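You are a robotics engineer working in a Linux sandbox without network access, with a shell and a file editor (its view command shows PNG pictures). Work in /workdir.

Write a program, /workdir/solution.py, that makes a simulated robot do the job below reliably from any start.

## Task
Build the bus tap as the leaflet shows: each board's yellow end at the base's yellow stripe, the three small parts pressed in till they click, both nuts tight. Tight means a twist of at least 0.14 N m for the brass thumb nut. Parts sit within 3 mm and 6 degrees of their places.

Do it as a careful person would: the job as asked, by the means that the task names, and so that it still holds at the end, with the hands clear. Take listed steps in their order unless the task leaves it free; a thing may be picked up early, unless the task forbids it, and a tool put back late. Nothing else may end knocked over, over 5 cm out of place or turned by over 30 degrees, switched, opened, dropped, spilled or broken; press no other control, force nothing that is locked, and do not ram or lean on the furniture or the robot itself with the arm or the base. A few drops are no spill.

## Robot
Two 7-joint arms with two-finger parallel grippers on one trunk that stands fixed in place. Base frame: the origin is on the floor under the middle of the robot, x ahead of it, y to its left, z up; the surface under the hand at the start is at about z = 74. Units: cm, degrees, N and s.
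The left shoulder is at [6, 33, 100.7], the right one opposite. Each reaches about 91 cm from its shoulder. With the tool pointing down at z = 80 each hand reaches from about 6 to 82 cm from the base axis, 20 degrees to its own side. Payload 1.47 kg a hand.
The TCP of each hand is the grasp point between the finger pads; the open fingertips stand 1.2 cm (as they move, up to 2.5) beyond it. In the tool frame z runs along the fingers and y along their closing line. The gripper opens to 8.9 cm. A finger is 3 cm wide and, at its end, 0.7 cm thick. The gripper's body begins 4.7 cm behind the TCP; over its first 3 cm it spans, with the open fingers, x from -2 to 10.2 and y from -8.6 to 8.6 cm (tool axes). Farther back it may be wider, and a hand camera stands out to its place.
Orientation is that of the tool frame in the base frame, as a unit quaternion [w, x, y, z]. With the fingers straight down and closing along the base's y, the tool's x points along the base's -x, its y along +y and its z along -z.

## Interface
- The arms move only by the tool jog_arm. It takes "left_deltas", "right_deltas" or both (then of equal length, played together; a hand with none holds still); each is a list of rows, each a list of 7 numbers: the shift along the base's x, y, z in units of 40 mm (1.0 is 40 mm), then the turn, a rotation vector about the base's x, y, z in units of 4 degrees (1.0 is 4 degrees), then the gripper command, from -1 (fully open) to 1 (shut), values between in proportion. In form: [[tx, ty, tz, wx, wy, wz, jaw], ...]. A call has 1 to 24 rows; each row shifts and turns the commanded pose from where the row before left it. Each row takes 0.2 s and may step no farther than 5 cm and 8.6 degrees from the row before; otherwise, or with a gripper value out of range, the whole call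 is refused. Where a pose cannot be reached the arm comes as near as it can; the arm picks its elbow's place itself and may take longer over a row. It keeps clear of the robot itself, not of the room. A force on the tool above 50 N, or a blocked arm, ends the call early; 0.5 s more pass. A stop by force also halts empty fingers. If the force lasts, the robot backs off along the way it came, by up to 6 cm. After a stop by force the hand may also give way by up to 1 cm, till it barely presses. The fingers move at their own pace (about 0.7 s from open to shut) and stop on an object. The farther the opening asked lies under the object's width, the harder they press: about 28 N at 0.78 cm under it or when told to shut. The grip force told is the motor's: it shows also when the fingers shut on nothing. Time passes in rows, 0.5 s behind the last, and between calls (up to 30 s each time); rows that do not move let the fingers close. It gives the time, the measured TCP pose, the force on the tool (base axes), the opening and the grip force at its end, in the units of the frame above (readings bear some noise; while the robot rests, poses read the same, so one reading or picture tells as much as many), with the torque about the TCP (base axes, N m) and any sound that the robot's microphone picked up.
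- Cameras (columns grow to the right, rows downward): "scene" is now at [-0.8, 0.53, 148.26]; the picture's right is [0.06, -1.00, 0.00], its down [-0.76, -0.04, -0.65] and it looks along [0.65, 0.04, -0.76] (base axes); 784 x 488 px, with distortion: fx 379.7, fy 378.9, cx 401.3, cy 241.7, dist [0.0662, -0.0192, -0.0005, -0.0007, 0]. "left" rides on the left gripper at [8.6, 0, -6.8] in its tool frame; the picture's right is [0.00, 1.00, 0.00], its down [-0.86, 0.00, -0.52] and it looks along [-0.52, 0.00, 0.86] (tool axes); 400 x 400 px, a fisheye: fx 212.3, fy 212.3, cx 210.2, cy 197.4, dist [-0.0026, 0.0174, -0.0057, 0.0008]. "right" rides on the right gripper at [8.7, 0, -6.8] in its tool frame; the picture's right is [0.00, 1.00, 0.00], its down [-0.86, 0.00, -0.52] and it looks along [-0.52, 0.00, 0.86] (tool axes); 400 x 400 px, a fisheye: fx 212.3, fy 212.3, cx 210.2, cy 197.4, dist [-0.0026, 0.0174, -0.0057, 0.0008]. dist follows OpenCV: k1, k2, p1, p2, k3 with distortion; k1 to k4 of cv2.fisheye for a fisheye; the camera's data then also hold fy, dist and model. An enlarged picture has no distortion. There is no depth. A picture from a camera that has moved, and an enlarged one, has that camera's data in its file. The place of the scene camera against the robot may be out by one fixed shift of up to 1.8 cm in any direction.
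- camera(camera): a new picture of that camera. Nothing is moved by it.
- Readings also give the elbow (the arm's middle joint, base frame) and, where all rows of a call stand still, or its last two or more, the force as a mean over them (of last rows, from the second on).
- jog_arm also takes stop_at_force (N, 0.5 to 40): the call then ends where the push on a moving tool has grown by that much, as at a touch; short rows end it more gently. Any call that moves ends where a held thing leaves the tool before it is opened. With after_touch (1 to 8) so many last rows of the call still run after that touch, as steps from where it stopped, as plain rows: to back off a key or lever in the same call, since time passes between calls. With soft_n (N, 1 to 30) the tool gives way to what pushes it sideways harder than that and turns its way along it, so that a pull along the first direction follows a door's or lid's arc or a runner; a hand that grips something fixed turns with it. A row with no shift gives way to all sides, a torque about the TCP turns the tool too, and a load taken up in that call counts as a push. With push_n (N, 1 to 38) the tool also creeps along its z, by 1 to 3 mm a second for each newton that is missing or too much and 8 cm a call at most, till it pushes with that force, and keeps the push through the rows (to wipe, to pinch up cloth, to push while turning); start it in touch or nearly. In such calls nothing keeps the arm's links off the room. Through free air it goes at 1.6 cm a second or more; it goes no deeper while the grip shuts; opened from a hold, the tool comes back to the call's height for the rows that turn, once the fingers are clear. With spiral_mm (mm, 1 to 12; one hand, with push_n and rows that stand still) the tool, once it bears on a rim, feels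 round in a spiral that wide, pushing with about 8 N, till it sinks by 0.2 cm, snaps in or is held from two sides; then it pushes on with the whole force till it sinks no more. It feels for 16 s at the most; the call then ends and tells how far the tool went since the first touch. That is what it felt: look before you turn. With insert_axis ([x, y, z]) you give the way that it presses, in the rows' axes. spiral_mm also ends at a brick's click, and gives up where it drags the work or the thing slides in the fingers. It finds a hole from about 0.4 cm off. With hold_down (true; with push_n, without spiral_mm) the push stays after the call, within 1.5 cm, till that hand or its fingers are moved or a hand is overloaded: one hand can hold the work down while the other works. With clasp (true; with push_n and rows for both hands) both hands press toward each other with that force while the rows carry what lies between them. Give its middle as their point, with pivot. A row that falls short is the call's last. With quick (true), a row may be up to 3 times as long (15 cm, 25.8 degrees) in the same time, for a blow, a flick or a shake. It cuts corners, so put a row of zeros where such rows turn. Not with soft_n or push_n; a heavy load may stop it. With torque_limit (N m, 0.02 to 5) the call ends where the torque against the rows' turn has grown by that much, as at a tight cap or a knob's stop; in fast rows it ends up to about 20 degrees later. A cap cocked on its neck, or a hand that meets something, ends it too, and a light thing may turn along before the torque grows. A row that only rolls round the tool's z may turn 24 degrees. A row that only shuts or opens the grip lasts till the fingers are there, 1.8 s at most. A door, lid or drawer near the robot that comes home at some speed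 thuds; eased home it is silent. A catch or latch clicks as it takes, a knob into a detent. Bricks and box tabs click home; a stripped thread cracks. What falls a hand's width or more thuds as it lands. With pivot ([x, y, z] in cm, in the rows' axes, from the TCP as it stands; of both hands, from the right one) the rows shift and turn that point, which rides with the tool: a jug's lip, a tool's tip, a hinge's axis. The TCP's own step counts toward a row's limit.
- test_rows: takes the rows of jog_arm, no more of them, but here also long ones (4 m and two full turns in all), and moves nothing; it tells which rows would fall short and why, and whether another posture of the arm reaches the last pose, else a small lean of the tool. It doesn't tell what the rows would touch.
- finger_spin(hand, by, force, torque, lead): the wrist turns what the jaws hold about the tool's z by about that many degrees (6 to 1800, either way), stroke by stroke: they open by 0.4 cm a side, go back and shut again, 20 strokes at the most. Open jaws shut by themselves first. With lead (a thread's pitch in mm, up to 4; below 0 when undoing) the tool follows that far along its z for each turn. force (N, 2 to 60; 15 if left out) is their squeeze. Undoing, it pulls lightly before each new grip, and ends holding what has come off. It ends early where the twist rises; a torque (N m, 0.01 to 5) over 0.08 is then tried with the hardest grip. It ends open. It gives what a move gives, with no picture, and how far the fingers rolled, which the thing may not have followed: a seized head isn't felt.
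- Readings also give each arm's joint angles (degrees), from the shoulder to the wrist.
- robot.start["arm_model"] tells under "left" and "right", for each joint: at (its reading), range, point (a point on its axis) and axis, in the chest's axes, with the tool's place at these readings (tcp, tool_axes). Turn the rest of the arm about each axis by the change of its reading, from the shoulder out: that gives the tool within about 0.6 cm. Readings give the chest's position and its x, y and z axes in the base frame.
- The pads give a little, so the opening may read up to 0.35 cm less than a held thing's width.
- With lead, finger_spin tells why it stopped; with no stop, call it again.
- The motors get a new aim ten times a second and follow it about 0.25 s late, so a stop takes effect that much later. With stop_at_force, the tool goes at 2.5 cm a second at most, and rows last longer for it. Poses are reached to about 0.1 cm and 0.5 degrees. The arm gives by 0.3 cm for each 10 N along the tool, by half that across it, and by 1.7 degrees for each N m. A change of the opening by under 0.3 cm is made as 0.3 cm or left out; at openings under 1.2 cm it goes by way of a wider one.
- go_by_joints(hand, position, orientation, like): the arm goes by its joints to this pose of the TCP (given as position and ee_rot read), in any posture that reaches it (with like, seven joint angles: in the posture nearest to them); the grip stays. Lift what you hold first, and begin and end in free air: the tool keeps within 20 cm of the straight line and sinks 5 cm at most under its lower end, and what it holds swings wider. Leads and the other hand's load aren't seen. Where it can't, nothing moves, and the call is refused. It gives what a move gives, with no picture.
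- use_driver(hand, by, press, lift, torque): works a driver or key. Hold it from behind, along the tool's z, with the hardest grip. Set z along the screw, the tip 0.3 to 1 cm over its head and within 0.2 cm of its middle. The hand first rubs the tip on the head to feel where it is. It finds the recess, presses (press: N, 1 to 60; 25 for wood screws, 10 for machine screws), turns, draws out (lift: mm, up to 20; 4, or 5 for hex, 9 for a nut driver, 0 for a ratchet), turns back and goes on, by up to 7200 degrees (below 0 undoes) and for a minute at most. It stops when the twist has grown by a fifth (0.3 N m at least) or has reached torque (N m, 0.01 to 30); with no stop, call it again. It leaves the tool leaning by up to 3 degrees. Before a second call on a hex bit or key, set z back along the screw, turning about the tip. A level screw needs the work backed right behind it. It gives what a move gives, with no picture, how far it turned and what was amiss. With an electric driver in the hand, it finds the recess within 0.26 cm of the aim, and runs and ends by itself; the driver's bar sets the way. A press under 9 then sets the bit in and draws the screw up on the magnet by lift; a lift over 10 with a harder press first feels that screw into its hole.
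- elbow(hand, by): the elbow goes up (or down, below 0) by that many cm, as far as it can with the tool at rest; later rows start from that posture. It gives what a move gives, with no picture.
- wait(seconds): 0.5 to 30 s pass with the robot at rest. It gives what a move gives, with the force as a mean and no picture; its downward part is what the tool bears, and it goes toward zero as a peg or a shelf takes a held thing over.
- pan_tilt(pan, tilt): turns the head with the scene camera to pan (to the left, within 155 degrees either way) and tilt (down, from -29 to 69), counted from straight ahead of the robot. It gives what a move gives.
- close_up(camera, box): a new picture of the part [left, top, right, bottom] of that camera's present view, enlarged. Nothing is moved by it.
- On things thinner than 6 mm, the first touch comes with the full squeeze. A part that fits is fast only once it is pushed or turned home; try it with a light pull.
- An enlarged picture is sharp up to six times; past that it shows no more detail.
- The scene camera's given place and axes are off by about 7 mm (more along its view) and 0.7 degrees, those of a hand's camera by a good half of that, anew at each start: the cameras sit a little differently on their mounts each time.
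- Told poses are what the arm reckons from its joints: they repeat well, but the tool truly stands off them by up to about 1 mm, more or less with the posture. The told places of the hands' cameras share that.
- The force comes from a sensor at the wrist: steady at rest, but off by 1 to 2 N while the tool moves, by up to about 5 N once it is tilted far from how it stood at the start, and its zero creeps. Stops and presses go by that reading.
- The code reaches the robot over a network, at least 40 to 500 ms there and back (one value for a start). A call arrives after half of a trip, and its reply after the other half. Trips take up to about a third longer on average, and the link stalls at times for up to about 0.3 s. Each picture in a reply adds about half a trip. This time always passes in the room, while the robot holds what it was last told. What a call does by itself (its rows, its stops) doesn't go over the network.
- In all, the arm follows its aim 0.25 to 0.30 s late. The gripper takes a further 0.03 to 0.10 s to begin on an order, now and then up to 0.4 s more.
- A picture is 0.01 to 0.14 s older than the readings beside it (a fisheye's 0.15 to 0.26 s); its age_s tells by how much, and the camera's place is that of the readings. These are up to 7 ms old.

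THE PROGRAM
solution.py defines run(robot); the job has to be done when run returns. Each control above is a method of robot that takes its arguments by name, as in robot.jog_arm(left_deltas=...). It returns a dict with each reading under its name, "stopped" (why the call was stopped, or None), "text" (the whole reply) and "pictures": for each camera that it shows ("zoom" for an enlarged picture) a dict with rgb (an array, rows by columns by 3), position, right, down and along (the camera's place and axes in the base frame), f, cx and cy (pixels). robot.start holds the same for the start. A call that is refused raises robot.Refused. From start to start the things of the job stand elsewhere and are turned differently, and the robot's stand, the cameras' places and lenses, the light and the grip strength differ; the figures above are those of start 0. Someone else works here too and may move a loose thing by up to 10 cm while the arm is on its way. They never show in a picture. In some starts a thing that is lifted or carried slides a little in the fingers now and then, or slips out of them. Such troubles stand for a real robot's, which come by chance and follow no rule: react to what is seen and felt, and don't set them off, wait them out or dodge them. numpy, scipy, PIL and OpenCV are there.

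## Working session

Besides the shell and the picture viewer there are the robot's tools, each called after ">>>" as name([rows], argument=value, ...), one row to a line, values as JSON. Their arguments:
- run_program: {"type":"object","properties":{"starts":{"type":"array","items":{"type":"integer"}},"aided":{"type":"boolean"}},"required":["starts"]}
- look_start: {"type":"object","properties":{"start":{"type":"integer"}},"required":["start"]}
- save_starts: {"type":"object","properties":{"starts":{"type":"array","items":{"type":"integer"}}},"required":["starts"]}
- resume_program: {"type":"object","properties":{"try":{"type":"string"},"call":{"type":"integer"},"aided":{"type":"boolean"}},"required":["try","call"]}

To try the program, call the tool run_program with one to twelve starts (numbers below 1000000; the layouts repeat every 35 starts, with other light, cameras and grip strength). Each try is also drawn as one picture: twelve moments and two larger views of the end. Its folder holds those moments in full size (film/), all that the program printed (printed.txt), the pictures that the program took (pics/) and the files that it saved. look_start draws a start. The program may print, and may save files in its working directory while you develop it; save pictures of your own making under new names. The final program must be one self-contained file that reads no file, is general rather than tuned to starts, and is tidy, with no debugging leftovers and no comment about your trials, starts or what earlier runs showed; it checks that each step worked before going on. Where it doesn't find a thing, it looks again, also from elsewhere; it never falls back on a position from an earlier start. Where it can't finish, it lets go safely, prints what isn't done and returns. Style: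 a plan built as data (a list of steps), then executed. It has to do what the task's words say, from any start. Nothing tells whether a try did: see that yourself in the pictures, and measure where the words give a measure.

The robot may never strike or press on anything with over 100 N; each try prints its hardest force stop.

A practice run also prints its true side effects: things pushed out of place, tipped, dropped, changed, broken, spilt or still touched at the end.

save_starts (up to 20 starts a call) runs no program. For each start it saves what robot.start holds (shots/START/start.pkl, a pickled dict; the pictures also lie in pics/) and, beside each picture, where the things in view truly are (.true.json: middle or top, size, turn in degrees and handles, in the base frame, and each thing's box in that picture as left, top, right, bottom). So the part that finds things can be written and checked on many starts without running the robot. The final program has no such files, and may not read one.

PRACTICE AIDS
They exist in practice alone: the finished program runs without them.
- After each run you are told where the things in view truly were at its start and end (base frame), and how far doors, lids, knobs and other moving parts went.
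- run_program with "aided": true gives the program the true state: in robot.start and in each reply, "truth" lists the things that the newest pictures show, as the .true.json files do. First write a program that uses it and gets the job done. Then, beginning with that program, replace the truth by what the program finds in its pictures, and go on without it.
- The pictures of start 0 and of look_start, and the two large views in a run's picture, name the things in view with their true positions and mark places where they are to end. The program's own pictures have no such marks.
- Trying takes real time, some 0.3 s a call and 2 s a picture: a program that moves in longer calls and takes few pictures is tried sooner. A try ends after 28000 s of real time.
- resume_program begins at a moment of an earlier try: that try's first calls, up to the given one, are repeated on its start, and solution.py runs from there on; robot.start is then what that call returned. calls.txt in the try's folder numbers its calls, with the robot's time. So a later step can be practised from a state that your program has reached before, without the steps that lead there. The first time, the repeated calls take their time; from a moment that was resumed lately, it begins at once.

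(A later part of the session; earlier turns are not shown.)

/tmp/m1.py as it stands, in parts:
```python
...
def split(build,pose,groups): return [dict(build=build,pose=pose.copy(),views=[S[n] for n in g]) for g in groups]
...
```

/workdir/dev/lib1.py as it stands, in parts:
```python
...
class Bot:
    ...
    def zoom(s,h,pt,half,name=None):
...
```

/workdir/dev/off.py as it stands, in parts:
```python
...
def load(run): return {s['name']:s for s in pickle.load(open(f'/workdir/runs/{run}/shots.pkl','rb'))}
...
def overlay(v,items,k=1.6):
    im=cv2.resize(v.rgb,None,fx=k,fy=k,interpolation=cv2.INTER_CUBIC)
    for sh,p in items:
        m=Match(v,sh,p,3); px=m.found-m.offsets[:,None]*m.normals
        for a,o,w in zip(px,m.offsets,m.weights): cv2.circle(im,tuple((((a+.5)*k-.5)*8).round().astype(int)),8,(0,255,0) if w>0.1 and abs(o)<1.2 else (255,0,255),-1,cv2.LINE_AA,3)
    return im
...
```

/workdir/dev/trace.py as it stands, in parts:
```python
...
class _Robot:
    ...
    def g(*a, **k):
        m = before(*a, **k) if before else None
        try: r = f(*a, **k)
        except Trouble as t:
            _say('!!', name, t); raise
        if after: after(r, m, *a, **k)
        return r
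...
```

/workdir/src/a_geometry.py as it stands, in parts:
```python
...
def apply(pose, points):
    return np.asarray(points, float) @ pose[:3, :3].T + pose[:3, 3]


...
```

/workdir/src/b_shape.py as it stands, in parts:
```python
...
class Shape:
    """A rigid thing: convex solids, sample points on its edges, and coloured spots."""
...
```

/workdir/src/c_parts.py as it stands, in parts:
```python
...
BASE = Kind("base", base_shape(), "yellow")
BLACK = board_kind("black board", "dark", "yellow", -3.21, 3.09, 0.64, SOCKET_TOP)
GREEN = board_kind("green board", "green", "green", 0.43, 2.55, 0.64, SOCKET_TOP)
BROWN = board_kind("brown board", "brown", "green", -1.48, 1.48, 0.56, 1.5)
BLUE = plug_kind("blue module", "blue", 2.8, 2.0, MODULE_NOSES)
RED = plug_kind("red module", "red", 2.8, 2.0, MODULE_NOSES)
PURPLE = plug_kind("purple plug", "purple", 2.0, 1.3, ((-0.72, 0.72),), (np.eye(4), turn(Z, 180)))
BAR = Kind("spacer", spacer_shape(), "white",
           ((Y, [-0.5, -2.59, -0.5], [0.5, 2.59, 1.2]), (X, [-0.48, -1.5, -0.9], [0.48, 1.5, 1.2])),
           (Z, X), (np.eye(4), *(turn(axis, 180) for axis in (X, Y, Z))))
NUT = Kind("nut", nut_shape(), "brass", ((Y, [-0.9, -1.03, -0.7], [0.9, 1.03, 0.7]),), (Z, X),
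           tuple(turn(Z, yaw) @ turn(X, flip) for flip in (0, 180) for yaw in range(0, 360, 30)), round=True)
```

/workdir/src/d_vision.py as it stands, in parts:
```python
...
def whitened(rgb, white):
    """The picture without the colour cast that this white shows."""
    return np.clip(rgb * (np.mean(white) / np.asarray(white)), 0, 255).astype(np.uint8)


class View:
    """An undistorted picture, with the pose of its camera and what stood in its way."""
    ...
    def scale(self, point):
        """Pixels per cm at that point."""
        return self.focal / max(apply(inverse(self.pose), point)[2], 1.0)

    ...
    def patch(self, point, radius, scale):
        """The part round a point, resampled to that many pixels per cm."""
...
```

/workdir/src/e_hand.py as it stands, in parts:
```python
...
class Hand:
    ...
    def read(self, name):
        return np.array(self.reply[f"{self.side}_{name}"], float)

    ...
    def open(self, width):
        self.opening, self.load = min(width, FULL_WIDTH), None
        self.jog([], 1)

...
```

```bash
cd /workdir; cat src/a_geometry.py src/b_shape.py src/c_parts.py; cat dev/trace.py dev/make.sh dev/off.py
```

```text
"""Builds the bus tap: three boards, three plugs, four spacers and two nuts on a base.

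Things are found by colour in the head camera and then measured by fitting their
edges in enlarged hand-camera pictures.  Lengths are in cm and angles in degrees;
a pose is a 4 x 4 matrix in the robot's base frame.
"""
import copy
import functools
import itertools
from dataclasses import dataclass

import cv2
import numpy as np
from scipy import ndimage, optimize
from scipy.spatial.transform import Rotation

X, Y, Z = np.eye(3)


class Trouble(Exception):
    """A step did not work out."""


# ---------------------------------------------------------------- poses

def frame(rotation=None, place=(0, 0, 0)):
    pose = np.eye(4)
    if rotation is not None:
        pose[:3, :3] = rotation
    pose[:3, 3] = place
    return pose


def shift(x=0.0, y=0.0, z=0.0):
    return frame(place=(x, y, z))


def turn(axis, degrees):
    return frame(cv2.Rodrigues(np.asarray(axis, float) * np.radians(degrees))[0])


def inverse(pose):
    return frame(pose[:3, :3].T, -pose[:3, :3].T @ pose[:3, 3])


def apply(pose, points):
    return np.asarray(points, float) @ pose[:3, :3].T + pose[:3, 3]


def nudge(step):
    """The pose of a small rotation vector (radians) and a shift."""
    return frame(cv2.Rodrigues(np.array(step[:3], float))[0], step[3:])


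def as_step(pose):
    return np.r_[Rotation.from_matrix(pose[:3, :3]).as_rotvec(), pose[:3, 3]]


def gap(a, b):
    """The distance and the angle between two poses."""
    step = as_step(inverse(a) @ b)
    return np.linalg.norm(step[3:]), np.degrees(np.linalg.norm(step[:3]))


def unit(vectors):
    vectors = np.asarray(vectors, float)
    return vectors / (np.linalg.norm(vectors, axis=-1, keepdims=True) + 1e-12)


def swing(a, b):
    """The smallest turn that takes direction a to direction b."""
    a, b = unit(a), unit(b)
    axis = np.cross(a, b)
    if np.linalg.norm(axis) < 1e-6:
        axis = np.cross(a, Y if abs(a[0]) > 0.9 else X)
    return turn(unit(axis), angle_between(a, b))


def angle_between(a, b):
    return np.degrees(np.arccos(np.clip(unit(a) @ unit(b), -1, 1)))


def turned_in_place(rotation, pose, centre=None):
    """The pose turned about a point (its own origin by default), in base axes."""
    centre = pose[:3, 3] if centre is None else centre
    return shift(*centre) @ rotation @ shift(*-centre) @ pose


# ---------------------------------------------------------------- shapes

def oblong(x0, x1, y0, y1):
    return np.array([[x0, y0], [x1, y0], [x1, y1], [x0, y1]], float)


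def ring(x, y, radius, sides=24, start=0.0):
    angles = np.radians(start) + np.arange(sides) * 2 * np.pi / sides
    return np.column_stack([x + radius * np.cos(angles), y + radius * np.sin(angles)])


class Shape:
    """A rigid thing: convex solids, sample points on its edges, and coloured spots."""

    PLANES = 10

    def __init__(self, step=0.2):
        self.step = step
        self.edges = np.zeros((0, 14))     # point, tangent, two face normals, rounding, smooth
        self.planes = np.zeros((0, self.PLANES, 4))
        self.corners = np.zeros((0, 3))
        self.spots = np.zeros((0, 6))      # point, normal
        self.colours = np.zeros(0, "U8")

    def edge(self, a, b, one, two, rounding=0.0, smooth=False):
        a, b = np.asarray(a, float), np.asarray(b, float)
        count = max(1, int(np.linalg.norm(b - a) / self.step + 0.37))
        points = a + (np.arange(count)[:, None] + 0.5) / count * (b - a)
        rest = np.tile(np.r_[unit(b - a), one, two, rounding, smooth], (count, 1))
        self.edges = np.vstack([self.edges, np.hstack([points, rest])])

    def mark(self, outline, z, side=1):
        """An outline drawn on a face that looks up (or down, with side -1)."""
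        for a, b in zip(outline, np.roll(outline, -1, 0)):
            self.edge([*a, z], [*b, z], side * Z, side * Z)

    def solid(self, outline, z0, z1):
        """A prism that hides what lies behind it."""
        outline = outline[::-(-len(outline) // (self.PLANES - 2))]
        sides = np.roll(outline, -1, 0) - outline
        normals = unit(sides[:, ::-1] * [1, -1])
        planes = np.tile([0, 0, 1, z1], (self.PLANES, 1)).astype(float)
        planes[1] = [0, 0, -1, -z0]
        planes[2:2 + len(outline), :2] = normals
        planes[2:2 + len(outline), 2] = 0
        planes[2:2 + len(outline), 3] = (normals * outline).sum(1)
        self.planes = np.concatenate([self.planes, planes[None]])
        self.corners = np.vstack([self.corners, [[*p, z] for p in outline for z in (z0, z1)]])

    def prism(self, outline, z0, z1, rounding=0.0, top=True, foot=True):
        """A solid prism with its edges; one of many sides counts as a cylinder."""
        sides = np.roll(outline, -1, 0) - outline
        normals = np.column_stack([unit(sides[:, ::-1] * [1, -1]), np.zeros(len(outline))])
        before = np.roll(normals, 1, 0)
        inward = (normals + before) / (1 + (normals * before).sum(1, keepdims=True))
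        core = outline - rounding * inward[:, :2]
        low, high = z0 + rounding, z1 - rounding
        self.solid(outline - 0.4 * rounding * inward[:, :2], z0 + 0.4 * rounding, z1 - 0.4 * rounding)
        for a, b, normal, other in zip(core, np.roll(core, -1, 0), normals, before):
            self.edge([*a, low], [*a, high], normal, other, rounding, len(outline) > 8)
            if top:
                self.edge([*a, high], [*b, high], normal, Z, rounding)
            if foot:
                self.edge([*a, low], [*b, low], normal, -Z, rounding)

    def paint(self, colour, xs, ys, zs, normal):
        """Spots of a colour on a grid, on a face with that normal."""
        spots = [[*p, *normal] for p in itertools.product(xs, ys, zs)]
        self.spots = np.vstack([self.spots, spots])
        self.colours = np.r_[self.colours, [colour] * len(spots)]

    def paint_box(self, colour, low, high, count=3):
        spans = [np.linspace(a + 0.15, b - 0.15, count) for a, b in zip(low, high)]
        for axis, (side, level) in itertools.product(range(3), ((-1, low), (1, high))):
            grid = [[level[axis]] if k == axis else spans[k] for k in range(3)]
            self.paint(colour, *grid, side * np.eye(3)[axis])

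    def moved(self, pose):
        other, rotation = Shape(self.step), frame(pose[:3, :3])
        other.edges = np.hstack([apply(pose, self.edges[:, :3]),
                                 *(apply(rotation, self.edges[:, k:k + 3]) for k in (3, 6, 9)),
                                 self.edges[:, 12:]])
        normals = apply(rotation, self.planes[..., :3])
        other.planes = np.dstack([normals, self.planes[..., 3] + normals @ pose[:3, 3]])
        other.corners = apply(pose, self.corners)
        other.spots = np.hstack([apply(pose, self.spots[:, :3]), apply(rotation, self.spots[:, 3:])])
        other.colours = self.colours
        return other

    def __add__(self, other):
        both = Shape(self.step)
        for name in ("edges", "planes", "corners", "spots", "colours"):
            setattr(both, name, np.concatenate([getattr(self, name), getattr(other, name)]))
        return both

    def hides(self, points, eye, margin=-0.015):
        """Which points lie behind a solid (grown by the margin), seen from the eye."""
        normals = self.planes[..., :3].reshape(-1, 3).T
        size = (len(points), *self.planes.shape[:2])
        room = self.planes[..., 3] + margin - (points @ normals).reshape(size)
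        rate = ((eye - points) @ normals).reshape(size) + 1e-9
        enter = np.where(rate < 0, room / rate, 0).max(2, initial=0)
        leave = np.where(rate > 0, room / rate, 1).min(2, initial=1)
        return (enter < leave).any(1)

    def tops(self, places):
        """How high the solids reach over these (x, y) places."""
        room = self.planes[..., 3] - np.einsum("nk,spk->nsp", places, self.planes[..., :2])
        slope = self.planes[..., 2] + 1e-9
        high = np.where(slope > 0, room / slope, np.inf).min(2)
        low = np.where(slope < 0, room / slope, -np.inf).max(2)
        return np.where(low < high, high, 0).max(1)

    def outline(self, eye):
        """The edge points that the eye sees, and their tangents."""
        edges = self.edges
        sight = unit(eye - edges[:, :3])
        one, two = (sight * edges[:, 6:9]).sum(1), (sight * edges[:, 9:12]).sum(1)
        rim = (one > 0) != (two > 0)
        shown = rim | ((np.minimum(one, two) > 0.15) & (edges[:, 13] == 0))
        edges, rim, one, two = edges[shown], rim[shown], one[shown], two[shown]
        outward = unit(np.where(rim, abs(two), 1)[:, None] * edges[:, 6:9]
                       + np.where(rim, abs(one), 1)[:, None] * edges[:, 9:12])
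        points = edges[:, :3] + edges[:, 12:13] * outward
        seen = ~self.hides(points, eye)
        return points[seen], edges[seen, 3:6]


# ---------------------------------------------------------------- the kit

PLATE, STANDOFF, BOARD, SPACER = 1.0, 0.6, 0.16, 2.4      # thicknesses and heights
POST_X, POST_Y = 4.3, 2.0
TALL_POST, SHORT_POST = 7.0, 6.4
POSTS = list(itertools.product((-POST_X, POST_X), (-POST_Y, POST_Y)))
SOCKET_TOP = 0.98                                         # over a board's underside

# The lettering on a module reads from its long nose to its short one.
LETTERING = {
    "red": """......###..##.##..#.###..###.......
              ......##....#.#...#.##..#..##......
              ......#.#...###...#..####...#......
              ......#.#...###...#.#.####.##......
              ......##.....#....#..##..###.......""",
    "blue": """........###......#....#....#.......
               ......#######...###...##...#.......
               ......##...##..####...###..#.......
               ......##.......####...###..#.......
               ......##.......##.##..######.......
               ......##......######..#..###.......
               ......##...##.#######.#..###.......
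               .......#####..##...##.#...##.......
               ........###........................""",
}


def base_shape():
    """The origin lies on the plate, between the posts; the yellow stripe is at -x."""
    shape = Shape(0.25)
    shape.solid(oblong(-7.45, 7.45, -4.45, 4.45), -PLATE, 0)
    shape.mark(oblong(-7.33, 7.33, -4.34, 4.34), 0)
    shape.mark(oblong(-7.31, -5.78, -3.99, 3.99), 0)
    for x, y in POSTS:
        top, taper, tip = (TALL_POST, 0.1, 0.154) if x * y > 0 else (SHORT_POST, 0.4, 0.09)
        shape.prism(ring(x, y, 0.517, 6, 30), 0, STANDOFF)
        shape.prism(ring(x, y, 0.238, 16), STANDOFF, top - taper, top=False, foot=False)
        shape.mark(ring(x, y, tip, 8), top)
    shape.paint("yellow", [-6.9, -6.2], np.linspace(-3.6, 3.6, 10), [0], Z)
    shape.paint("grey", np.linspace(-3, 6.8, 6), np.linspace(-3, 3.9, 5), [0], Z)
    return shape


def board_shape(colour):
    """The origin lies on the underside, between the holes; the yellow end is at -x."""
    shape = Shape(0.2)
    shape.prism(oblong(-5.62, 5.0, -2.8, 2.8), 0, BOARD)
    shape.edge([-4.97, -2.8, BOARD], [-4.97, 2.8, BOARD], Z, Z)
    for x, y in POSTS:
        shape.mark(ring(x, y, 0.315, 12), BOARD)
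    shape.paint("yellow", [-5.3], np.linspace(-2.5, 2.5, 12), [BOARD], Z)
    shape.paint(colour, [-4.6, -3.6, 3.7, 4.6], [-1.2, -0.4, 0.4, 1.2], [BOARD], Z)
    shape.paint(colour, np.linspace(-3, 3, 6), [-2.55, 2.55], [BOARD], Z)
    if colour == "dark":
        for x in (-1.79, 1.62):
            shape.prism(oblong(x - 1.42, x + 1.47, -0.64, 0.64), BOARD, SOCKET_TOP, foot=False)
            shape.mark(oblong(x - 1.28, x + 0.15, -0.5, 0.5), SOCKET_TOP)
            shape.mark(oblong(x + 0.47, x + 1.33, -0.5, 0.5), SOCKET_TOP)
            shape.paint("white", x + np.linspace(-1.3, 1.3, 4), [-0.55, 0.55], [SOCKET_TOP], Z)
    elif colour == "green":
        shape.prism(oblong(0.43, 2.55, -0.64, 0.64), BOARD, SOCKET_TOP)
        shape.mark(oblong(0.57, 2.41, -0.5, 0.5), SOCKET_TOP)
        shape.paint("dark", np.linspace(0.6, 2.4, 4), [-0.45, 0.45], [SOCKET_TOP], Z)
    else:
        shape.prism(oblong(-1.48, 1.48, -0.56, 0.56), BOARD, 1.5)
        for x in (-1, 0, 1):
            shape.mark(ring(x, 0, 0.26, 8), 1.5)
        shape.paint("green", np.linspace(-1.3, 1.3, 6), [-0.4, 0.4], [1.5], Z)
    return shape


def plug_shape(colour, length, width, noses):
    shape = Shape(length / 22)
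    low, high = [-length / 2, -width / 2, -0.3], [length / 2, width / 2, 1.0]
    shape.prism(oblong(low[0], high[0], low[1], high[1]), -0.3, 1.0, rounding=0.06)
    shape.paint_box(colour, low, high)
    for x0, x1 in noses:
        shape.prism(oblong(x0, x1, -0.36, 0.36), -1.0, -0.3, top=False, rounding=0.03)
        shape.paint_box("dark", [x0, -0.36, -1.0], [x1, 0.36, -0.3], 2)
    return shape


def spacer_shape():
    shape = Shape(0.15)
    top = SPACER / 2
    for y in (-POST_Y, POST_Y):
        shape.prism(ring(0, y, 0.59), -top, top)
        for side in (-1, 1):
            shape.mark(ring(0, y, 0.428, 12), side * top, side)
            shape.paint("dark", [-0.1, 0.1], [y - 0.1, y + 0.1], [side * top], side * Z)
    shape.prism(oblong(-0.47, 0.47, -1.55, 1.55), -top, top, rounding=0.05)
    edges = shape.edges
    shape.edges = edges[(abs(abs(edges[:, 1]) - 1.5) > 0.11) | (abs(edges[:, 0]) > 0.38)]
    shape.paint_box("white", [-0.47, -1.4, -top], [0.47, 1.4, top], 4)
    return shape


def nut_shape():
    shape = Shape(0.15)
    shape.prism(ring(0, 0, 1.03), -0.7, 0.7)
    for side in (-1, 1):
        shape.mark(ring(0, 0, 0.28, 12), 0.7 * side, side)
        shape.paint("brass", [-0.55, 0.55], [-0.55, 0, 0.55], [0.7 * side], side * Z)
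        shape.paint("dark", [-0.06, 0.06], [-0.06, 0.06], [0.7 * side], side * Z)
    for x, y in ring(0, 0, 1.03, 8):
        shape.paint("brass", [x], [y], [0.3], unit([x, y, 0]))
    return shape


@dataclass(eq=False)
class Kind:
    """A kind of part."""
    name: str
    shape: Shape
    colour: str                      # what it is noticed by
    holds: tuple = ()                # (closing axis, low corner, high corner); it is fitted by the first
    rests: tuple = (Z,)              # which of its axes may point up when it lies about
    twins: tuple = (np.eye(4),)      # turns that leave it the same
    ledge: float = 0.0               # how high over its underside the fingertips have to stay
    round: bool = False              # whether its turn about its own z is of no account

    def __post_init__(self):
        self.size = np.ptp(self.shape.corners, axis=0).max()

    def height(self, up):
        """How high its origin is when it rests with that axis up."""
        return -(self.shape.corners @ up).min()

    def resting(self, level, step, ups=None):
        """Its poses when it rests at that level, turned in steps of so many degrees."""
        poses = []
        for up in ups or self.rests:
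            alike = sum(np.allclose(apply(twin, up), up) for twin in self.twins)
            poses += [shift(z=level + self.height(up)) @ turn(Z, yaw) @ swing(up, Z)
                      for yaw in np.arange(0, 360 / alike, step)]
        return poses

    def tidied(self, pose):
        """Of the poses that look the same, the one with a resting axis most nearly up; and that axis."""
        if self.round:
            pose = pose @ turn(Z, np.degrees(np.arctan2(pose[2, 1], pose[2, 0])))
        return max(((pose @ twin, up) for twin in self.twins for up in self.rests),
                   key=lambda pair: pair[0][2, :3] @ pair[1])


def board_kind(name, colour, noticed_by, x0, x1, half_width, top):
    block = [x0, -half_width, BOARD], [x1, half_width, top]
    return Kind(name, board_shape(colour), noticed_by, ((Y, *block), (X, *block)), ledge=BOARD + 0.05)


def plug_kind(name, colour, length, width, noses, twins=(np.eye(4),)):
    low, high = [-length / 2, -width / 2, -0.3], [length / 2, width / 2, 1.0]
    return Kind(name, plug_shape(colour, length, width, noses), colour,
                ((Y, low, high), (X, low, high)), (Z, Y, -Y, X, -X, -Z), twins)


MODULE_NOSES = ((-1.1, -0.04), (0.62, 1.17))

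BASE = Kind("base", base_shape(), "yellow")
BLACK = board_kind("black board", "dark", "yellow", -3.21, 3.09, 0.64, SOCKET_TOP)
GREEN = board_kind("green board", "green", "green", 0.43, 2.55, 0.64, SOCKET_TOP)
BROWN = board_kind("brown board", "brown", "green", -1.48, 1.48, 0.56, 1.5)
BLUE = plug_kind("blue module", "blue", 2.8, 2.0, MODULE_NOSES)
RED = plug_kind("red module", "red", 2.8, 2.0, MODULE_NOSES)
PURPLE = plug_kind("purple plug", "purple", 2.0, 1.3, ((-0.72, 0.72),), (np.eye(4), turn(Z, 180)))
BAR = Kind("spacer", spacer_shape(), "white",
           ((Y, [-0.5, -2.59, -0.5], [0.5, 2.59, 1.2]), (X, [-0.48, -1.5, -0.9], [0.48, 1.5, 1.2])),
           (Z, X), (np.eye(4), *(turn(axis, 180) for axis in (X, Y, Z))))
NUT = Kind("nut", nut_shape(), "brass", ((Y, [-0.9, -1.03, -0.7], [0.9, 1.03, 0.7]),), (Z, X),
           tuple(turn(Z, yaw) @ turn(X, flip) for flip in (0, 180) for yaw in range(0, 360, 30)), round=True)




# ======== dev trace (not part of the final program)
import pickle, time, traceback, sys
from PIL import Image
np.set_printoptions(precision=2, suppress=True, linewidth=200)
_L = open('log.txt', 'w'); _T0 = time.time(); _S = dict(n=0, calls=0, clock=0, truth=[], rec=[], builder=None)
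def _say(*a): print(f"[{_S['calls']} t{_S['clock']:.0f} r{time.time()-_T0:.0f}]", *a, file=_L, flush=True)
def _p(p): return f"{p[:3,3]}/{Rotation.from_matrix(p[:3,:3]).as_euler('ZYX',degrees=True).round(1)}" if p is not None else 'None'
def _tp(p):
    s=swing(p[:3,2],-Z); q=s@p
    return f"{p[:3,3]} yaw{np.degrees(np.arctan2(-q[1,0],-q[0,0])):.0f} tilt{angle_between(p[:3,2],-Z):.0f}"
def _true(kind, pose):
    key = {'base':'tap base','black board':'black int','green board':'green dri','brown board':'brown','blue module':'blue trans','red module':'red iso','purple plug':'purple','spacer':'spacer bar','nut':'thumb nut'}[kind.name]
    c = apply(pose, (kind.shape.corners.min(0)+kind.shape.corners.max(0))/2)
    ts = sorted((t for t in _S['truth'] if key in t['name']), key=lambda t: np.linalg.norm(c-t['centre']))
    return f"  TRUE d{np.array(ts[0]['centre'])-c} yaw{ts[0]['yaw']} tilt{ts[0]['tilt']}" if ts else ''
class _Robot:
    def __init__(s, r): s._r = r; s.start = r.start; s.Refused = r.Refused
    def __getattr__(s, name):
        def call(**k):
            r = getattr(s._r, name)(**k); _S['calls'] += 1; _S['clock'] = r.get('clock', _S['clock'])
            if 'truth' in r and r.get('pictures'): _S['truth'] = r['truth']
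            h = 'left' if 'left_deltas' in k or k.get('hand') == 'left' else 'right'
            if name in ('jog_arm', 'finger_spin', 'go_by_joints') and (r['stopped'] or r.get('heard') or 'push_n' in k or name != 'jog_arm' or 'stop_at_force' in k):
                _say('    ', name, h, {a: b for a, b in k.items() if 'deltas' not in a and a not in ('insert_axis','soft_n','hand','position','orientation','like','lead')}, r[h+'_position'], 'F', r[h+'_contact_force'], 'T', r[h+'_wrist_torque'], 'w', r[h+'_width'], (r['stopped'] or '')[:90], r.get('heard') or '', r.get('fingers rolled', ''))
            return r
        return call
def _wrap(owner, name, after=None, before=None):
    f = owner[name] if isinstance(owner, dict) else getattr(owner, name)
    def g(*a, **k):
        m = before(*a, **k) if before else None
        try: r = f(*a, **k)
        except Trouble as t:
            _say('!!', name, t); raise
        if after: after(r, m, *a, **k)
        return r
    if isinstance(owner, dict): owner[name] = g
    else: setattr(owner, name, g)
    return g
def _tag(view, m, *a, **k):
    _S['n'] += 1; view.id = _S['calls']
def _keep(what, kind, pose, views, **more):
    _S['rec'].append(dict(what=what, kind=kind.name, pose=pose, call=_S['calls'], truth=_S['truth'], views=[dict(id=v.id, focal=v.focal, centre=v.centre, told=v.told, correction=v.correction, planes=None if v.screen is None else v.screen.planes, white=_S['builder'].head.white if v.size[0] > 400 else None) for v in views], **more))
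    pickle.dump(_S['rec'], open('rec.pkl', 'wb'))
_wrap(Hand, 'look', _tag); _wrap(Head, 'look', _tag)
def _rec(r, m, kind, views, *a):
    _say('  recognise', kind.name, [v.id for v in views], 'scene' if views[0].size[0] > 400 else '', f'{r[0]:.2f}', np.array(support(kind.shape, r[1], views)), f'{lettering(kind, r[1], views):.2f}' if kind.colour in LETTERING else '', _p(r[1]), _true(kind, r[1])); _keep('recognise', kind, r[1], views, place=a[0], table=a[1], spread=a[2])
_wrap(globals(), 'recognise', _rec)
def _cc(r, m, views, poses):
    s = as_step(r[0]); _say('  calibration', np.degrees(s[:3]), s[3:], _p(r[1]), _true(BASE, r[1]))
    for v, p in zip(views, poses):
        e = as_step(inverse(r[1]) @ v.told @ r[0] @ inverse(v.pose) @ p); _say('     ', v.id, np.degrees(e[:3]), e[3:], np.array(support(BASE.shape, p, [v]))); _keep('calibrate', BASE, p, [v])
_wrap(globals(), 'camera_correction', _cc)
_wrap(Planner, 'plan', lambda t, m, *a: _say('  plan', t.hand.side, 'FINAL' if t.final else 'stage', f'cost {t.cost:.2f} w{t.grip.width:.1f} o{t.grip.opening:.1f} gc{t.grip.cost:.2f}', _tp(t.start @ t.grip.pose), '->', _tp(t.end @ t.grip.pose), f'{time.time()-m:.1f}s'), lambda *a: time.time())
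_wrap(Builder, 'carry_out', None, lambda b, step: (_S.update(builder=b), _say('=====', step.kind.name, np.array(step.place))))
_wrap(Builder, 'find_base', lambda r, m, b: _say('table', round(b.table, 2)), lambda b: _S.update(builder=b))
_wrap(Builder, 'pick', lambda r, m, b, t, kind, *a: _say('  picked', t.hand.read('width'), 'offset', as_step(t.hand.load.pose @ t.grip.pose)[3:], t.hand.read('joint angles').round()))
def _ml(r, old, b, hand, view, *a):
    e = as_step(inverse(old) @ hand.load.pose); k = hand.load.kind; p = hand.pose @ hand.load.pose
    _say('  load', view.id, 'moved', hand.load.pose[:3, 3] - old[:3, 3], np.degrees(old[:3,:3] @ e[:3]).round(1), np.array(support(k.shape, p, [view])), _true(k, p)); _keep('load', k, p, [view], tool=hand.pose, old=old, width=hand.load.width)
_wrap(Builder, 'measure_load', _ml, lambda b, hand, view, *a: hand.load.pose.copy())
def _tr(r, old, b, hand, view, board, *a):
    e = as_step(inverse(old) @ b.base); f = as_step(inverse(b.base) @ r)
    v = view.past(b.assembly(without=BASE).moved(b.base))
    if hand.load: v = v.past(hand.load.kind.shape.moved(hand.pose @ hand.load.pose))
    _say('  track', view.id, 'base moved', e[3:], np.degrees(e[:3]), np.array(support(BASE.shape, b.base, [v])), *(('board', f[3:], np.degrees(f[:3])) if board else ()), _true(BASE, b.base)); _keep('track', BASE, b.base, [v])
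_wrap(Builder, 'track', _tr, lambda b, *a: b.base.copy())
def _lu(r, m, b, hand, step, slot, lift):
    e = inverse(b.base) @ hand.pose @ inverse(r) @ b.base; _S['seated'] = r
    _say('  lined up: off', apply(inverse(frame(b.base[:3,:3])), hand.pose[:3,3] - r[:3,3]) - [0,0,lift], np.degrees(as_step(e)[:3]), hand.read('joint angles').round())
_wrap(Builder, 'line_up', _lu)
_wrap(Hand, 'press', lambda r, m, hand, *a: 'seated' in _S and _say('      off', apply(inverse(frame(_S['builder'].base[:3,:3])), hand.pose[:3,3] - _S['seated'][:3,3]), np.degrees(as_step(_S['seated'] @ inverse(hand.pose))[:3]).round(1)))
_wrap(Builder, 'is_seated', lambda r, m, *a: _say('  seated', r))
_merit = merit
def merit(kind, pose, views):
    r = _merit(kind, pose, views); who = sys._getframe(1).f_code.co_name
    if who in ('pick', 'is_seated', 'calibrate', 'seating'):
        b = _S['builder']; _say('   merit', who, views[0].id, f'{r:.2f}', np.array(support(kind.shape, pose, views)), _p(inverse(b.base) @ pose if 'seat' in who else pose), _true(kind, pose)); _keep(who, kind, pose, views)
    return r
_run = run
def run(robot):
    if LIMIT: del PLAN[LIMIT:]
    try: _run(_Robot(robot))
    except Exception: _say(traceback.format_exc()); print('CRASH', traceback.format_exc()[-400:])
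    _say('end'); print('calls', _S['calls'], 'clock', _S['clock'], 'real', round(time.time()-_T0))
#!/bin/bash
# usage: make.sh [limit]   (dev build with trace) ; make.sh final
cd /workdir
if [ "$1" = final ]; then cat src/[a-z]_*.py > solution.py; else (cat src/[a-z]_*.py dev/trace.py; echo "LIMIT = ${1:-0}"; echo "ATTEMPTS = ${2:-6}") > solution.py; fi
python3 -c "import ast;ast.parse(open('solution.py').read())" && wc -l solution.py
import pickle,time,sys,glob
for f in sorted(glob.glob('/workdir/src/[a-z]_*.py')): exec(open(f).read())
sys.path.insert(0,'/workdir/dev'); from grid import grid
np.set_printoptions(precision=3,suppress=True,linewidth=160)
def load(run): return {s['name']:s for s in pickle.load(open(f'/workdir/runs/{run}/shots.pkl','rb'))}
def tipz(w): return 2.5-5.3+np.sqrt(5.3**2-(w/2-.95)**2)
def fing(w):
    s=Shape(); tip=tipz(w)
    for k in(-1,1):
        a,b=sorted([k*w/2,k*(w/2+.7)]); s.solid(oblong(-1.5,1.5,a,b),tip-3.9,tip)
        a,b=sorted([k*w/2,k*(w/2+1.4)]); s.solid(oblong(-1.1,1.1,a,b),-5,tip-.7)
    s.solid(oblong(-2,2,-5,5),-12,-4.7)
    return s
def tcp(s): return frame(s['tcp'][1],s['tcp'][0])
def V(s,corr=np.eye(4),extra=None):
    p=s['pic']; sc=fing(s['width']).moved(tcp(s))
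    return View(p['rgb'],p['f'],(p['cx'],p['cy']),told_pose(p),corr,sc+extra if extra else sc)
def P(x,y,z,yaw=0): return shift(x,y,z)@turn(Z,yaw)
def show(p): return f"{p[:3,3]} {Rotation.from_matrix(p[:3,:3]).as_euler('ZYX',degrees=True).round(2)}"
def overlay(v,items,k=1.6):
    im=cv2.resize(v.rgb,None,fx=k,fy=k,interpolation=cv2.INTER_CUBIC)
    for sh,p in items:
        m=Match(v,sh,p,3); px=m.found-m.offsets[:,None]*m.normals
        for a,o,w in zip(px,m.offsets,m.weights): cv2.circle(im,tuple((((a+.5)*k-.5)*8).round().astype(int)),8,(0,255,0) if w>0.1 and abs(o)<1.2 else (255,0,255),-1,cv2.LINE_AA,3)
    return im
DOWN=frame(np.diag([-1.,1,-1]))
```

```bash
cd /workdir; for s in 0 17; do echo "#### $s"; grep -n "=====\|!!\|plan \|seated\| load " runs/025_start$s/log.txt | cut -c1-200 | sed 's/  */ /g' | head -70; done
```

```text
#### 0
22:[25 t64 r100] ===== black board [0. 0. 0.6]
27:[36 t97 r154] plan left FINAL cost 1.71 w1.3 o2.5 gc0.29 [65.85 34.3 78.36] yaw5 tilt1 -> [53.7 8.83 78.46] yaw165 tilt1 0.1s
34:[48 t121 r205] load 48 moved [-0.02 0.09 0.06] [-0.1 -0.1 0.3] [0.78 0.76] TRUE d[0.03 0.04 0.13] yaw165.0 tilt1
43:[58 t138 r253] load 58 moved [-0.03 -0. 0.03] [-0.1 0. -0.1] [0.81 0.76] TRUE d[0.13 0.05 0.16] yaw166.0 tilt1
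50:[68 t154 r282] merit is_seated 68 0.89 [0.89 0.89] [0.01 0.08 0.5 ]/[ 0.1 -0.1 0.2] TRUE d[ 0.06 -0. 0.2 ] yaw165.0 tilt1
51:[68 t154 r282] seated True
52:[68 t154 r282] ===== blue module [-1.79 0. 1.88]
57:[77 t175 r317] plan right stage cost 2.36 w2.0 o3.2 gc0.38 [ 79.56 -12.44 77.03] yaw-148 tilt15 -> [ 42.03 -15.03 76.77] yaw-45 tilt15 1.9s
61:[86 t197 r347] !! pick the fingers met something beside the blue module
62:[86 t197 r347] !! carry_out the fingers met something beside the blue module
63:[86 t197 r347] ===== blue module [-1.79 0. 1.88]
68:[95 t217 r383] plan right stage cost 4.23 w2.0 o3.2 gc2.36 [ 78.29 -13.23 77.42] yaw-148 tilt45 -> [ 40.93 -13.93 77.14] yaw135 tilt45 2.0s
73:[107 t247 r430] load 107 moved [-0.67 -0.03 0.98] [0.2 7.2 0.5] [0.84 0.92] TRUE d[-0.23 0.22 1.17] yaw-63.0 tilt89
78:[115 t268 r464] plan right FINAL cost 1.13 w2.0 o3.2 gc0.05 [ 40.19 -13.04 77.38] yaw133 tilt1 -> [55.24 8.41 79.32] yaw-15 tilt1 0.0s
85:[131 t299 r517] load 131 moved [-0.42 -0.01 0.34] [-0.1 -2.2 -0.4] [0.83 0.95] TRUE d[-0.41 0.05 0.4 ] yaw165.0 tilt1
88:[133 t301 r523] load 133 moved [-0.02 -0. -0. ] [-0.1 -0.5 0.1] [0.82 0.9 ] TRUE d[-0.4 0.06 0.42] yaw165.0 tilt1
98:[144 t319 r565] merit is_seated 144 1.06 [0.98 0.91] [-1.73 0.06 1.85]/[-0.1 -0.7 -0.6] TRUE d[-0.19 0.1 0.19] yaw165.0 tilt1
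99:[144 t319 r565] seated True
100:[144 t319 r565] ===== red module [1.62 0. 1.88]
104:[152 t339 r598] plan left FINAL cost 1.07 w2.0 o3.2 gc0.05 [63.37 -4.44 77.56] yaw-152 tilt1 -> [51.93 9.11 79.19] yaw165 tilt1 0.0s
112:[167 t377 r653] load 167 moved [0.02 0.11 0.07] [0.3 2.4 1.5] [0.71 0.68] TRUE d[ 0.06 -0.04 0.17] yaw166.0 tilt2
115:[169 t379 r659] load 169 moved [ 0.02 -0.01 0.01] [ 0. -0.1 -0.4] [0.81 0.96] TRUE d[0.07 0. 0.17] yaw167.0 tilt2
125:[180 t397 r705] merit is_seated 180 1.06 [0.95 0.99] [ 1.79 -0.01 1.87]/[ 0.2 -0.8 0.1] TRUE d[0.03 0.08 0.17] yaw166.0 tilt0
126:[180 t397 r705] seated True
127:[180 t397 r705] ===== spacer [-4.3 0. 1.96]
131:[188 t417 r737] !! plan no hand can take the spacer where it lies
132:[188 t417 r737] !! carry_out no hand can take the spacer where it lies
133:[188 t417 r737] ===== spacer [-4.3 0. 1.96]
138:[197 t439 r770] !! plan no hand can take the spacer where it lies
139:[197 t439 r770] !! carry_out no hand can take the spacer where it lies
#### 17
22:[25 t57 r91] ===== black board [0. 0. 0.6]
27:[34 t77 r128] plan left FINAL cost 1.91 w1.3 o2.5 gc0.29 [60.17 23.84 78.38] yaw177 tilt0 -> [53.76 -7.98 78.55] yaw-10 tilt1 0.1s
34:[50 t102 r187] load 50 moved [-0.07 0.01 0.07] [-0. -0.1 -0.3] [0.82 0.69] TRUE d[-0.12 0.06 0.15] yaw169.0 tilt1
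37:[52 t104 r193] load 52 moved [-0.03 -0. -0. ] [-0.1 -0.2 -0.1] [0.83 0.69] TRUE d[-0.2 0.08 0.16] yaw169.0 tilt1
40:[54 t105 r199] load 54 moved [0. 0.03 0.01] [-0. 0. 0.1] [0.82 0.69] TRUE d[-0.21 0.08 0.24] yaw169.0 tilt1
43:[56 t106 r202] load 56 moved [ 0.02 -0.03 -0.01] [-0. -0.2 -0.1] [0.83 0.7 ] TRUE d[-0.15 0.02 0.16] yaw169.0 tilt0
50:[63 t114 r220] !! line_up the left hand did not get where it should (it fell short)
51:[63 t114 r220] !! carry_out the left hand did not get where it should (it fell short)
52:[65 t118 r235] load 65 moved [0.05 0.03 0.04] [-0. 0. 0.1] [0.81 0.72] TRUE d[-0.06 0.15 0.21] yaw90.0 tilt1
55:[69 t129 r258] ===== black board [0. 0. 0.6]
60:[77 t150 r286] plan right FINAL cost 1.41 w1.3 o2.5 gc0.29 [39.01 9.08 76.91] yaw90 tilt1 -> [53.76 -7.97 78.43] yaw170 tilt1 0.1s
68:[95 t186 r344] load 95 moved [ 0.03 -0.05 0.12] [-0.4 -1. -0.2] [0.8 0.78] TRUE d[ 0.14 -0.08 0.13] yaw171.0 tilt1
71:[97 t187 r349] load 97 moved [-0.02 0.02 0.04] [-0.2 -0.1 0.1] [0.82 0.77] TRUE d[ 0.14 -0.1 0.18] yaw170.0 tilt1
78:[107 t201 r380] merit is_seated 107 0.90 [0.9 0.91] [ 0.03 -0.06 0.51]/[0.1 0.1 0.1] TRUE d[ 0.16 -0.07 0.18] yaw170.0 tilt1
79:[107 t201 r380] seated True
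80:[107 t201 r380] ===== blue module [-1.79 0. 1.88]
85:[116 t222 r417] plan right stage cost 0.94 w2.0 o3.2 gc0.38 [ 65.18 -29.36 77.17] yaw-152 tilt15 -> [ 42.31 -24.31 76.99] yaw135 tilt15 1.0s
90:[129 t246 r455] load 129 moved [-0.31 -0.01 0.25] [-0. -2.1 -0.3] [0.77 0.7 ] TRUE d[ 0.3 -0.37 0.31] yaw135.0 tilt0
95:[137 t265 r491] plan right FINAL cost 0.70 w2.0 o3.2 gc0.05 [ 42.24 -24.29 77.37] yaw135 tilt0 -> [55.26 -8.14 79.32] yaw170 tilt1 0.0s
102:[152 t290 r531] load 152 moved [-0.15 -0.03 0.35] [ 0. 4.4 -0.2] [0.8 0.91] TRUE d[ 0.22 -0.07 0.45] yaw170.0 tilt1
105:[154 t292 r536] load 154 moved [-0.03 -0.01 -0.01] [-0.1 -1.4 0.1] [0.79 0.9 ] TRUE d[ 0.29 -0.13 0.35] yaw170.0 tilt3
115:[165 t308 r573] merit is_seated 165 1.05 [0.92 0.99] [-1.63 0.05 1.89]/[-0. -0.4 0.5] TRUE d[ 0.02 -0.05 0.03] yaw170.0 tilt1
116:[165 t308 r573] seated True
117:[165 t308 r573] ===== red module [1.62 0. 1.88]
122:[175 t334 r615] plan right FINAL cost 0.57 w2.0 o3.2 gc0.05 [ 57.45 -27.41 77.53] yaw-72 tilt0 -> [51.95 -7.55 79.32] yaw170 tilt1 0.0s
129:[191 t365 r663] load 191 moved [-0.07 -0.02 0. ] [-0.3 0.2 0.4] [0.74 0.93] TRUE d[0.15 0. 0.14] yaw170.0 tilt2
140:[202 t384 r709] load 202 moved [-0.05 -0.03 0.01] [ 0.1 -0.2 -0.2] [0.77 0.92] TRUE d[ 0.21 -0.1 0.19] yaw170.0 tilt1
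151:[213 t403 r755] load 213 moved [-0.02 -0.02 -0.02] [-0. -0.2 -0.2] [0.72 0.9 ] TRUE d[ 0.16 -0.03 0.25] yaw170.0 tilt1
160:[220 t415 r785] !! carry_out the red module does not click in
161:[222 t418 r792] load 222 moved [-0.25 0.06 0.19] [ 0. -1.6 -0. ] [0.83 0.96] TRUE d[ 0.33 -0.31 0.41] yaw135.0 tilt0
164:[226 t429 r810] ===== red module [1.62 0. 1.88]
170:[236 t452 r847] plan right FINAL cost 0.71 w2.0 o3.2 gc0.05 [ 42.25 -24.17 77.41] yaw135 tilt1 -> [51.92 -7.57 79.28] yaw170 tilt1 0.0s
177:[251 t476 r886] load 251 moved [-0.21 -0.07 0.27] [-0.1 -3.5 -0.6] [0.84 0.82] TRUE d[ 0.3 -0.1 0.34] yaw170.0 tilt1
180:[253 t478 r891] load 253 moved [0. 0.03 0.01] [0.2 1.3 0.1] [0.91 0.87] TRUE d[ 0.27 -0.02 0.3 ] yaw170.0 tilt3
191:[264 t496 r934] load 264 moved [-0.03 -0.02 -0.06] [-0.2 -2.4 0.2] [0.93 0.85] TRUE d[ 0.29 -0.1 0.36] yaw170.0 tilt1
194:[266 t498 r939] load 266 moved [ 0. 0.03 -0.03] [0. 0.9 0.1] [0.89 0.89] TRUE d[ 0.3 -0.09 0.3 ] yaw170.0 tilt3
205:[277 t517 r980] load 277 moved [ 0.01 -0.02 -0.08] [-0.1 -3. -0.1] [0.87 0.79] TRUE d[ 0.25 -0.07 0.39] yaw170.0 tilt0
208:[279 t519 r984] load 279 moved [ 0.03 0.01 -0.02] [-0.1 0.7 0.1] [0.91 0.88] TRUE d[ 0.18 -0.07 0.36] yaw171.0 tilt3
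217:[284 t529 r1009] !! carry_out the red module does not click in
218:[286 t534 r1020] load 286 moved [-0.01 0.05 -0.01] [ 0.3 -5.7 0.5] [0.67 0.84] TRUE d[-0.16 0.15 0.38] yaw-45.0 tilt1
```

```bash
cd /workdir; cat > dev/rec.py <<'E'
exec(open('/workdir/dev/off.py').read())
from PIL import Image
KINDS={k.name:k for k in (BASE,BLACK,GREEN,BROWN,BLUE,RED,PURPLE,BAR,NUT)}
KEY={'base':'tap base','black board':'black int','green board':'green dri','brown board':'brown','blue module':'blue trans','red module':'red iso','purple plug':'purple','spacer':'spacer bar','nut':'thumb nut'}
def recs(run): return pickle.load(open(f'/workdir/runs/{run}/rec.pkl','rb'))
def rview(run,d):
    rgb=np.array(Image.open(f"/workdir/runs/{run}/pics/{d['id']:03d}_zoom.png").convert('RGB'))
    if d['white'] is not None: rgb=whitened(rgb,d['white'])
    sc=None
    if d['planes'] is not None: sc=Shape(); sc.planes=d['planes']
    v=View(rgb,d['focal'],d['centre'],d['told'],d['correction'],sc); v.id=d['id']; return v
def truth(r):
    kind=KINDS[r['kind']]; c=apply(r['pose'],(kind.shape.corners.min(0)+kind.shape.corners.max(0))/2)
    ts=sorted((t for t in r['truth'] if KEY[kind.name] in t['name']),key=lambda t:np.linalg.norm(c-t['centre']))
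    return (ts[0],np.array(ts[0]['centre'])-c) if ts else (None,None)
def save(ims,cols,path='/tmp/g.png'):
    h=max(i.shape[0] for i in ims); w=max(i.shape[1] for i in ims)
    out=np.zeros((h*-(-len(ims)//cols),w*cols,3),np.uint8)
    for n,i in enumerate(ims): out[n//cols*h:n//cols*h+i.shape[0],n%cols*w:n%cols*w+i.shape[1]]=i
    Image.fromarray(out).save(path)
E
cat > /tmp/a.py <<'E'
exec(open('/workdir/dev/rec.py').read())
ims=[]
for run,call in (('025_start17',152),('025_start17',251),('025_start0',131)):
    r=[r for r in recs(run) if r['what']=='load' and r['call']==call][0]
    v=rview(run,r['views'][0]); k=KINDS[r['kind']]
    print(truth(r), v.rgb.shape, v.scale(r['pose'][:3,3]))
    for p in (r['tool']@r['old'], r['pose']):
        w=v.patch(r['pose'][:3,3],2.6,45)
        ims.append(overlay(w,[(k.shape,p)],2))
save(ims,2)
E
python3 /tmp/a.py
```

```text
Traceback (most recent call last):
  File "/tmp/a.py", line 5, in <module>
    v=rview(run,r['views'][0]); k=KINDS[r['kind']]
  File "<string>", line 7, in rview
FileNotFoundError: [Errno 2] No such file or directory: '/workdir/runs/025_start17/pics/152_zoom.png'
```

View /tmp/g.png

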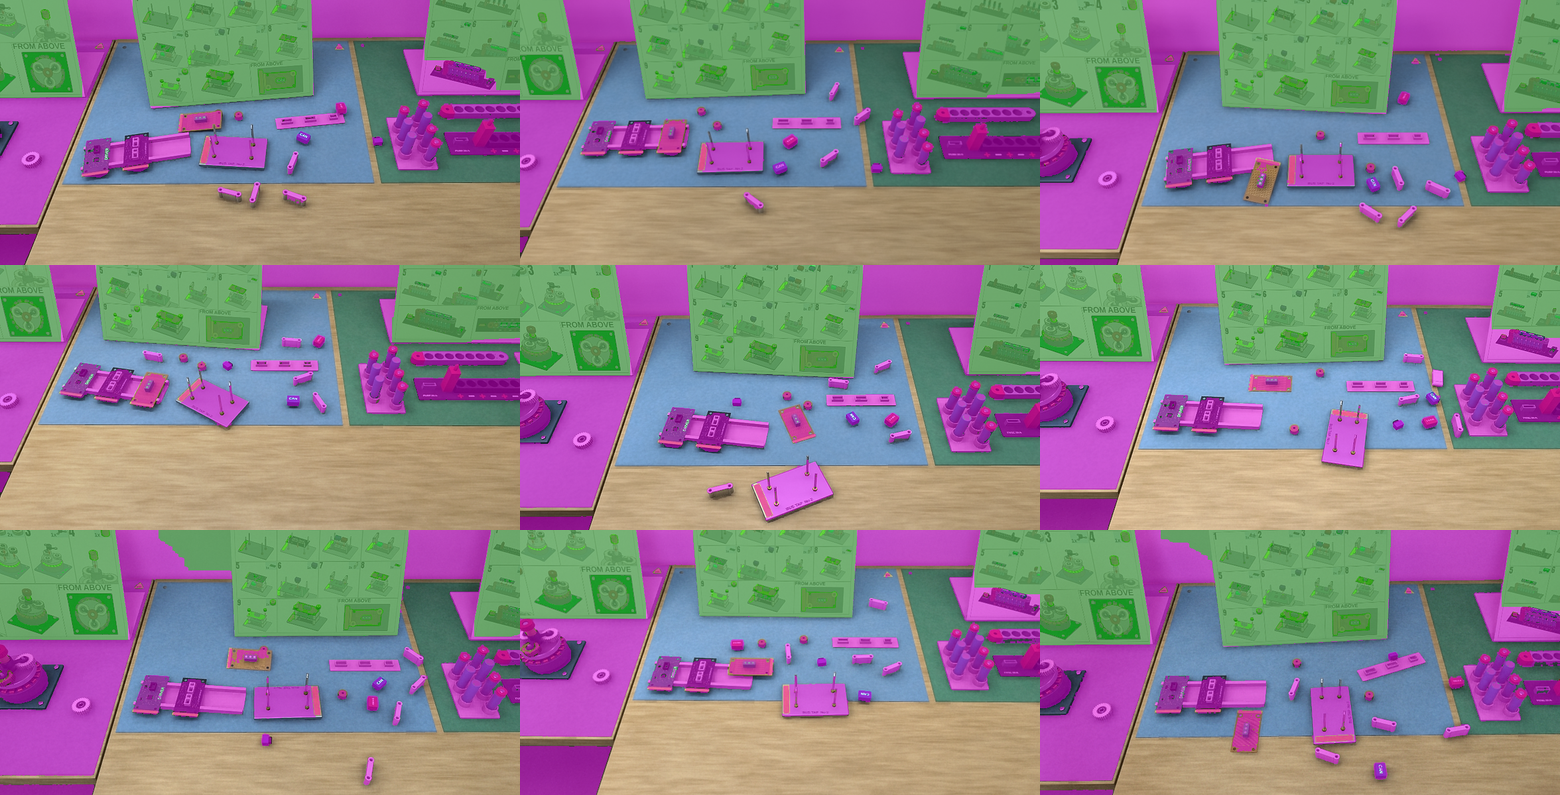

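```bash
cd /workdir; ls runs/025_start17/ ; ls runs/025_start17/pics | wc -l;  ls runs/025_start17/pics | tr '\n' ' ' | cut -c1-900; head -12 runs/025_start17/calls.txt | cut -c1-150
```

```text
calls.txt
film
film.png
log.txt
pics
printed.txt
rec.pkl
solution.py
152
000_left.json 000_left.png 000_right.json 000_right.png 000_scene.json 000_scene.png 002_scene.json 002_scene.png 007_zoom.json 007_zoom.png 010_zoom.json 010_zoom.png 013_zoom.json 013_zoom.png 016_zoom.json 016_zoom.png 018_zoom.json 018_zoom.png 025_zoom.json 025_zoom.png 028_zoom.json 028_zoom.png 031_zoom.json 031_zoom.png 033_zoom.json 033_zoom.png 038_zoom.json 038_zoom.png 039_zoom.json 039_zoom.png 042_zoom.json 042_zoom.png 045_zoom.json 045_zoom.png 050_zoom.json 050_zoom.png 062_zoom.json 062_zoom.png 064_zoom.json 064_zoom.png 066_zoom.json 066_zoom.png 069_zoom.json 069_zoom.png 071_zoom.json 071_zoom.png 082_zoom.json 082_zoom.png 091_zoom.json 091_zoom.png 092_zoom.json 092_zoom.png 095_zoom.json 095_zoom.png 098_zoom.json 098_zoom.png 107_zoom.json 107_zoom.png 117_zoom.json 117_zoom.png 119_zoom.json 119_zoom.png 121_zoom.json 121_zoom.png 132_zoom.json 132_zoom.png 133
1 1.1 s pan_tilt
2 1.2 s camera
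3 4.0 s jog_arm
4 6.2 s jog_arm
5 7.4 s go_by_joints
6 7.5 s close_up
7 14.0 s jog_arm
8 14.2 s close_up
9 19.4 s jog_arm
10 19.5 s close_up
11 24.7 s jog_arm
12 24.8 s close_up
```

```bash
cd /workdir; grep -n close_up runs/025_start17/calls.txt | cut -d' ' -f1 | cut -d: -f2| tr '\n' ' ' | cut -c1-300; echo; ls runs/025_start17/pics/*zoom.png | xargs -n1 basename | cut -c1-3 | tr '\n' ' ' | cut -c1-300; echo; grep -c close_up runs/025_start17/calls.txt; ls runs/025_start17/pics/*zoom.png | wc -l; cat runs/025_start17/pics/007_zoom.json | cut -c1-600
```

```text
6 8 10 12 14 19 21 23 25 29 30 32 34 38 48 50 52 54 56 65 72 73 75 77 84 93 95 97 106 107 110 111 113 116 120 129 135 137 141 150 152 154 164 165 169 170 172 175 180 189 191 200 202 211 213 222 230 231 232 234 236 240 249 251 253 262 264 266 275 277 279 286 

007 010 013 016 018 025 028 031 033 038 039 042 045 050 062 064 066 069 071 082 091 092 095 098 107 117 119 121 132 133 136 137 140 143 148 158 165 168 172 182 184 186 197 198 203 204 206 210 215 225 227 237 239 249 251 261 270 271 272 274 276 281 290 292 294 304 306 308 318 320 322 329 

72
72
{"position": [-1.06, 0.01, 147.9], "right": [0.001, -1.0, 0.0], "down": [-0.7867, -0.0007, -0.6173], "along": [0.6173, 0.0006, -0.7867], "f": 608.2, "cx": 414.0, "cy": 243.5, "age_s": 0.034}
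```

```bash
cd /workdir; python3 - <<'E'
s=open('dev/rec.py').read()
s=s.replace('''    rgb=np.array(Image.open(f"/workdir/runs/{run}/pics/{d['id']:03d}_zoom.png").convert('RGB'))''','''    rgb=np.array(Image.open(zoom(run,d['id'])).convert('RGB'))''')
s=s.replace('def rview','''def zoom(run,call):
    calls=[int(l.split()[0]) for l in open(f'/workdir/runs/{run}/calls.txt') if 'close_up' in l]
    files=sorted(glob.glob(f'/workdir/runs/{run}/pics/*zoom.png'),key=lambda f:int(f.split('/')[-1].split('_')[0]))
    return files[calls.index(call)]
def rview''')
open('dev/rec.py','w').write(s)
E
python3 /tmp/a.py
```

```text
({'name': 'blue transceiver module', 'centre': [55.4, -8.2, 78.1], 'size': [2.8, 2.0, 2.0], 'yaw': 170.0, 'tilt': 1, 'foot_top_z': [77.1, 79.1]}, array([ 0.221, -0.068,  0.453])) (400, 400, 3) 37.185157593096406
({'name': 'red isolator module', 'centre': [52.0, -7.6, 78.0], 'size': [2.8, 2.0, 2.0], 'yaw': 170.0, 'tilt': 1, 'foot_top_z': [77.0, 79.0]}, array([ 0.304, -0.097,  0.341])) (400, 400, 3) 37.29049213255432
({'name': 'blue transceiver module', 'centre': [55.3, 8.3, 78.1], 'size': [2.8, 2.0, 2.0], 'yaw': 165.0, 'tilt': 1, 'foot_top_z': [77.1, 79.1]}, array([-0.405,  0.054,  0.401])) (400, 400, 3) 35.28646008314998
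```

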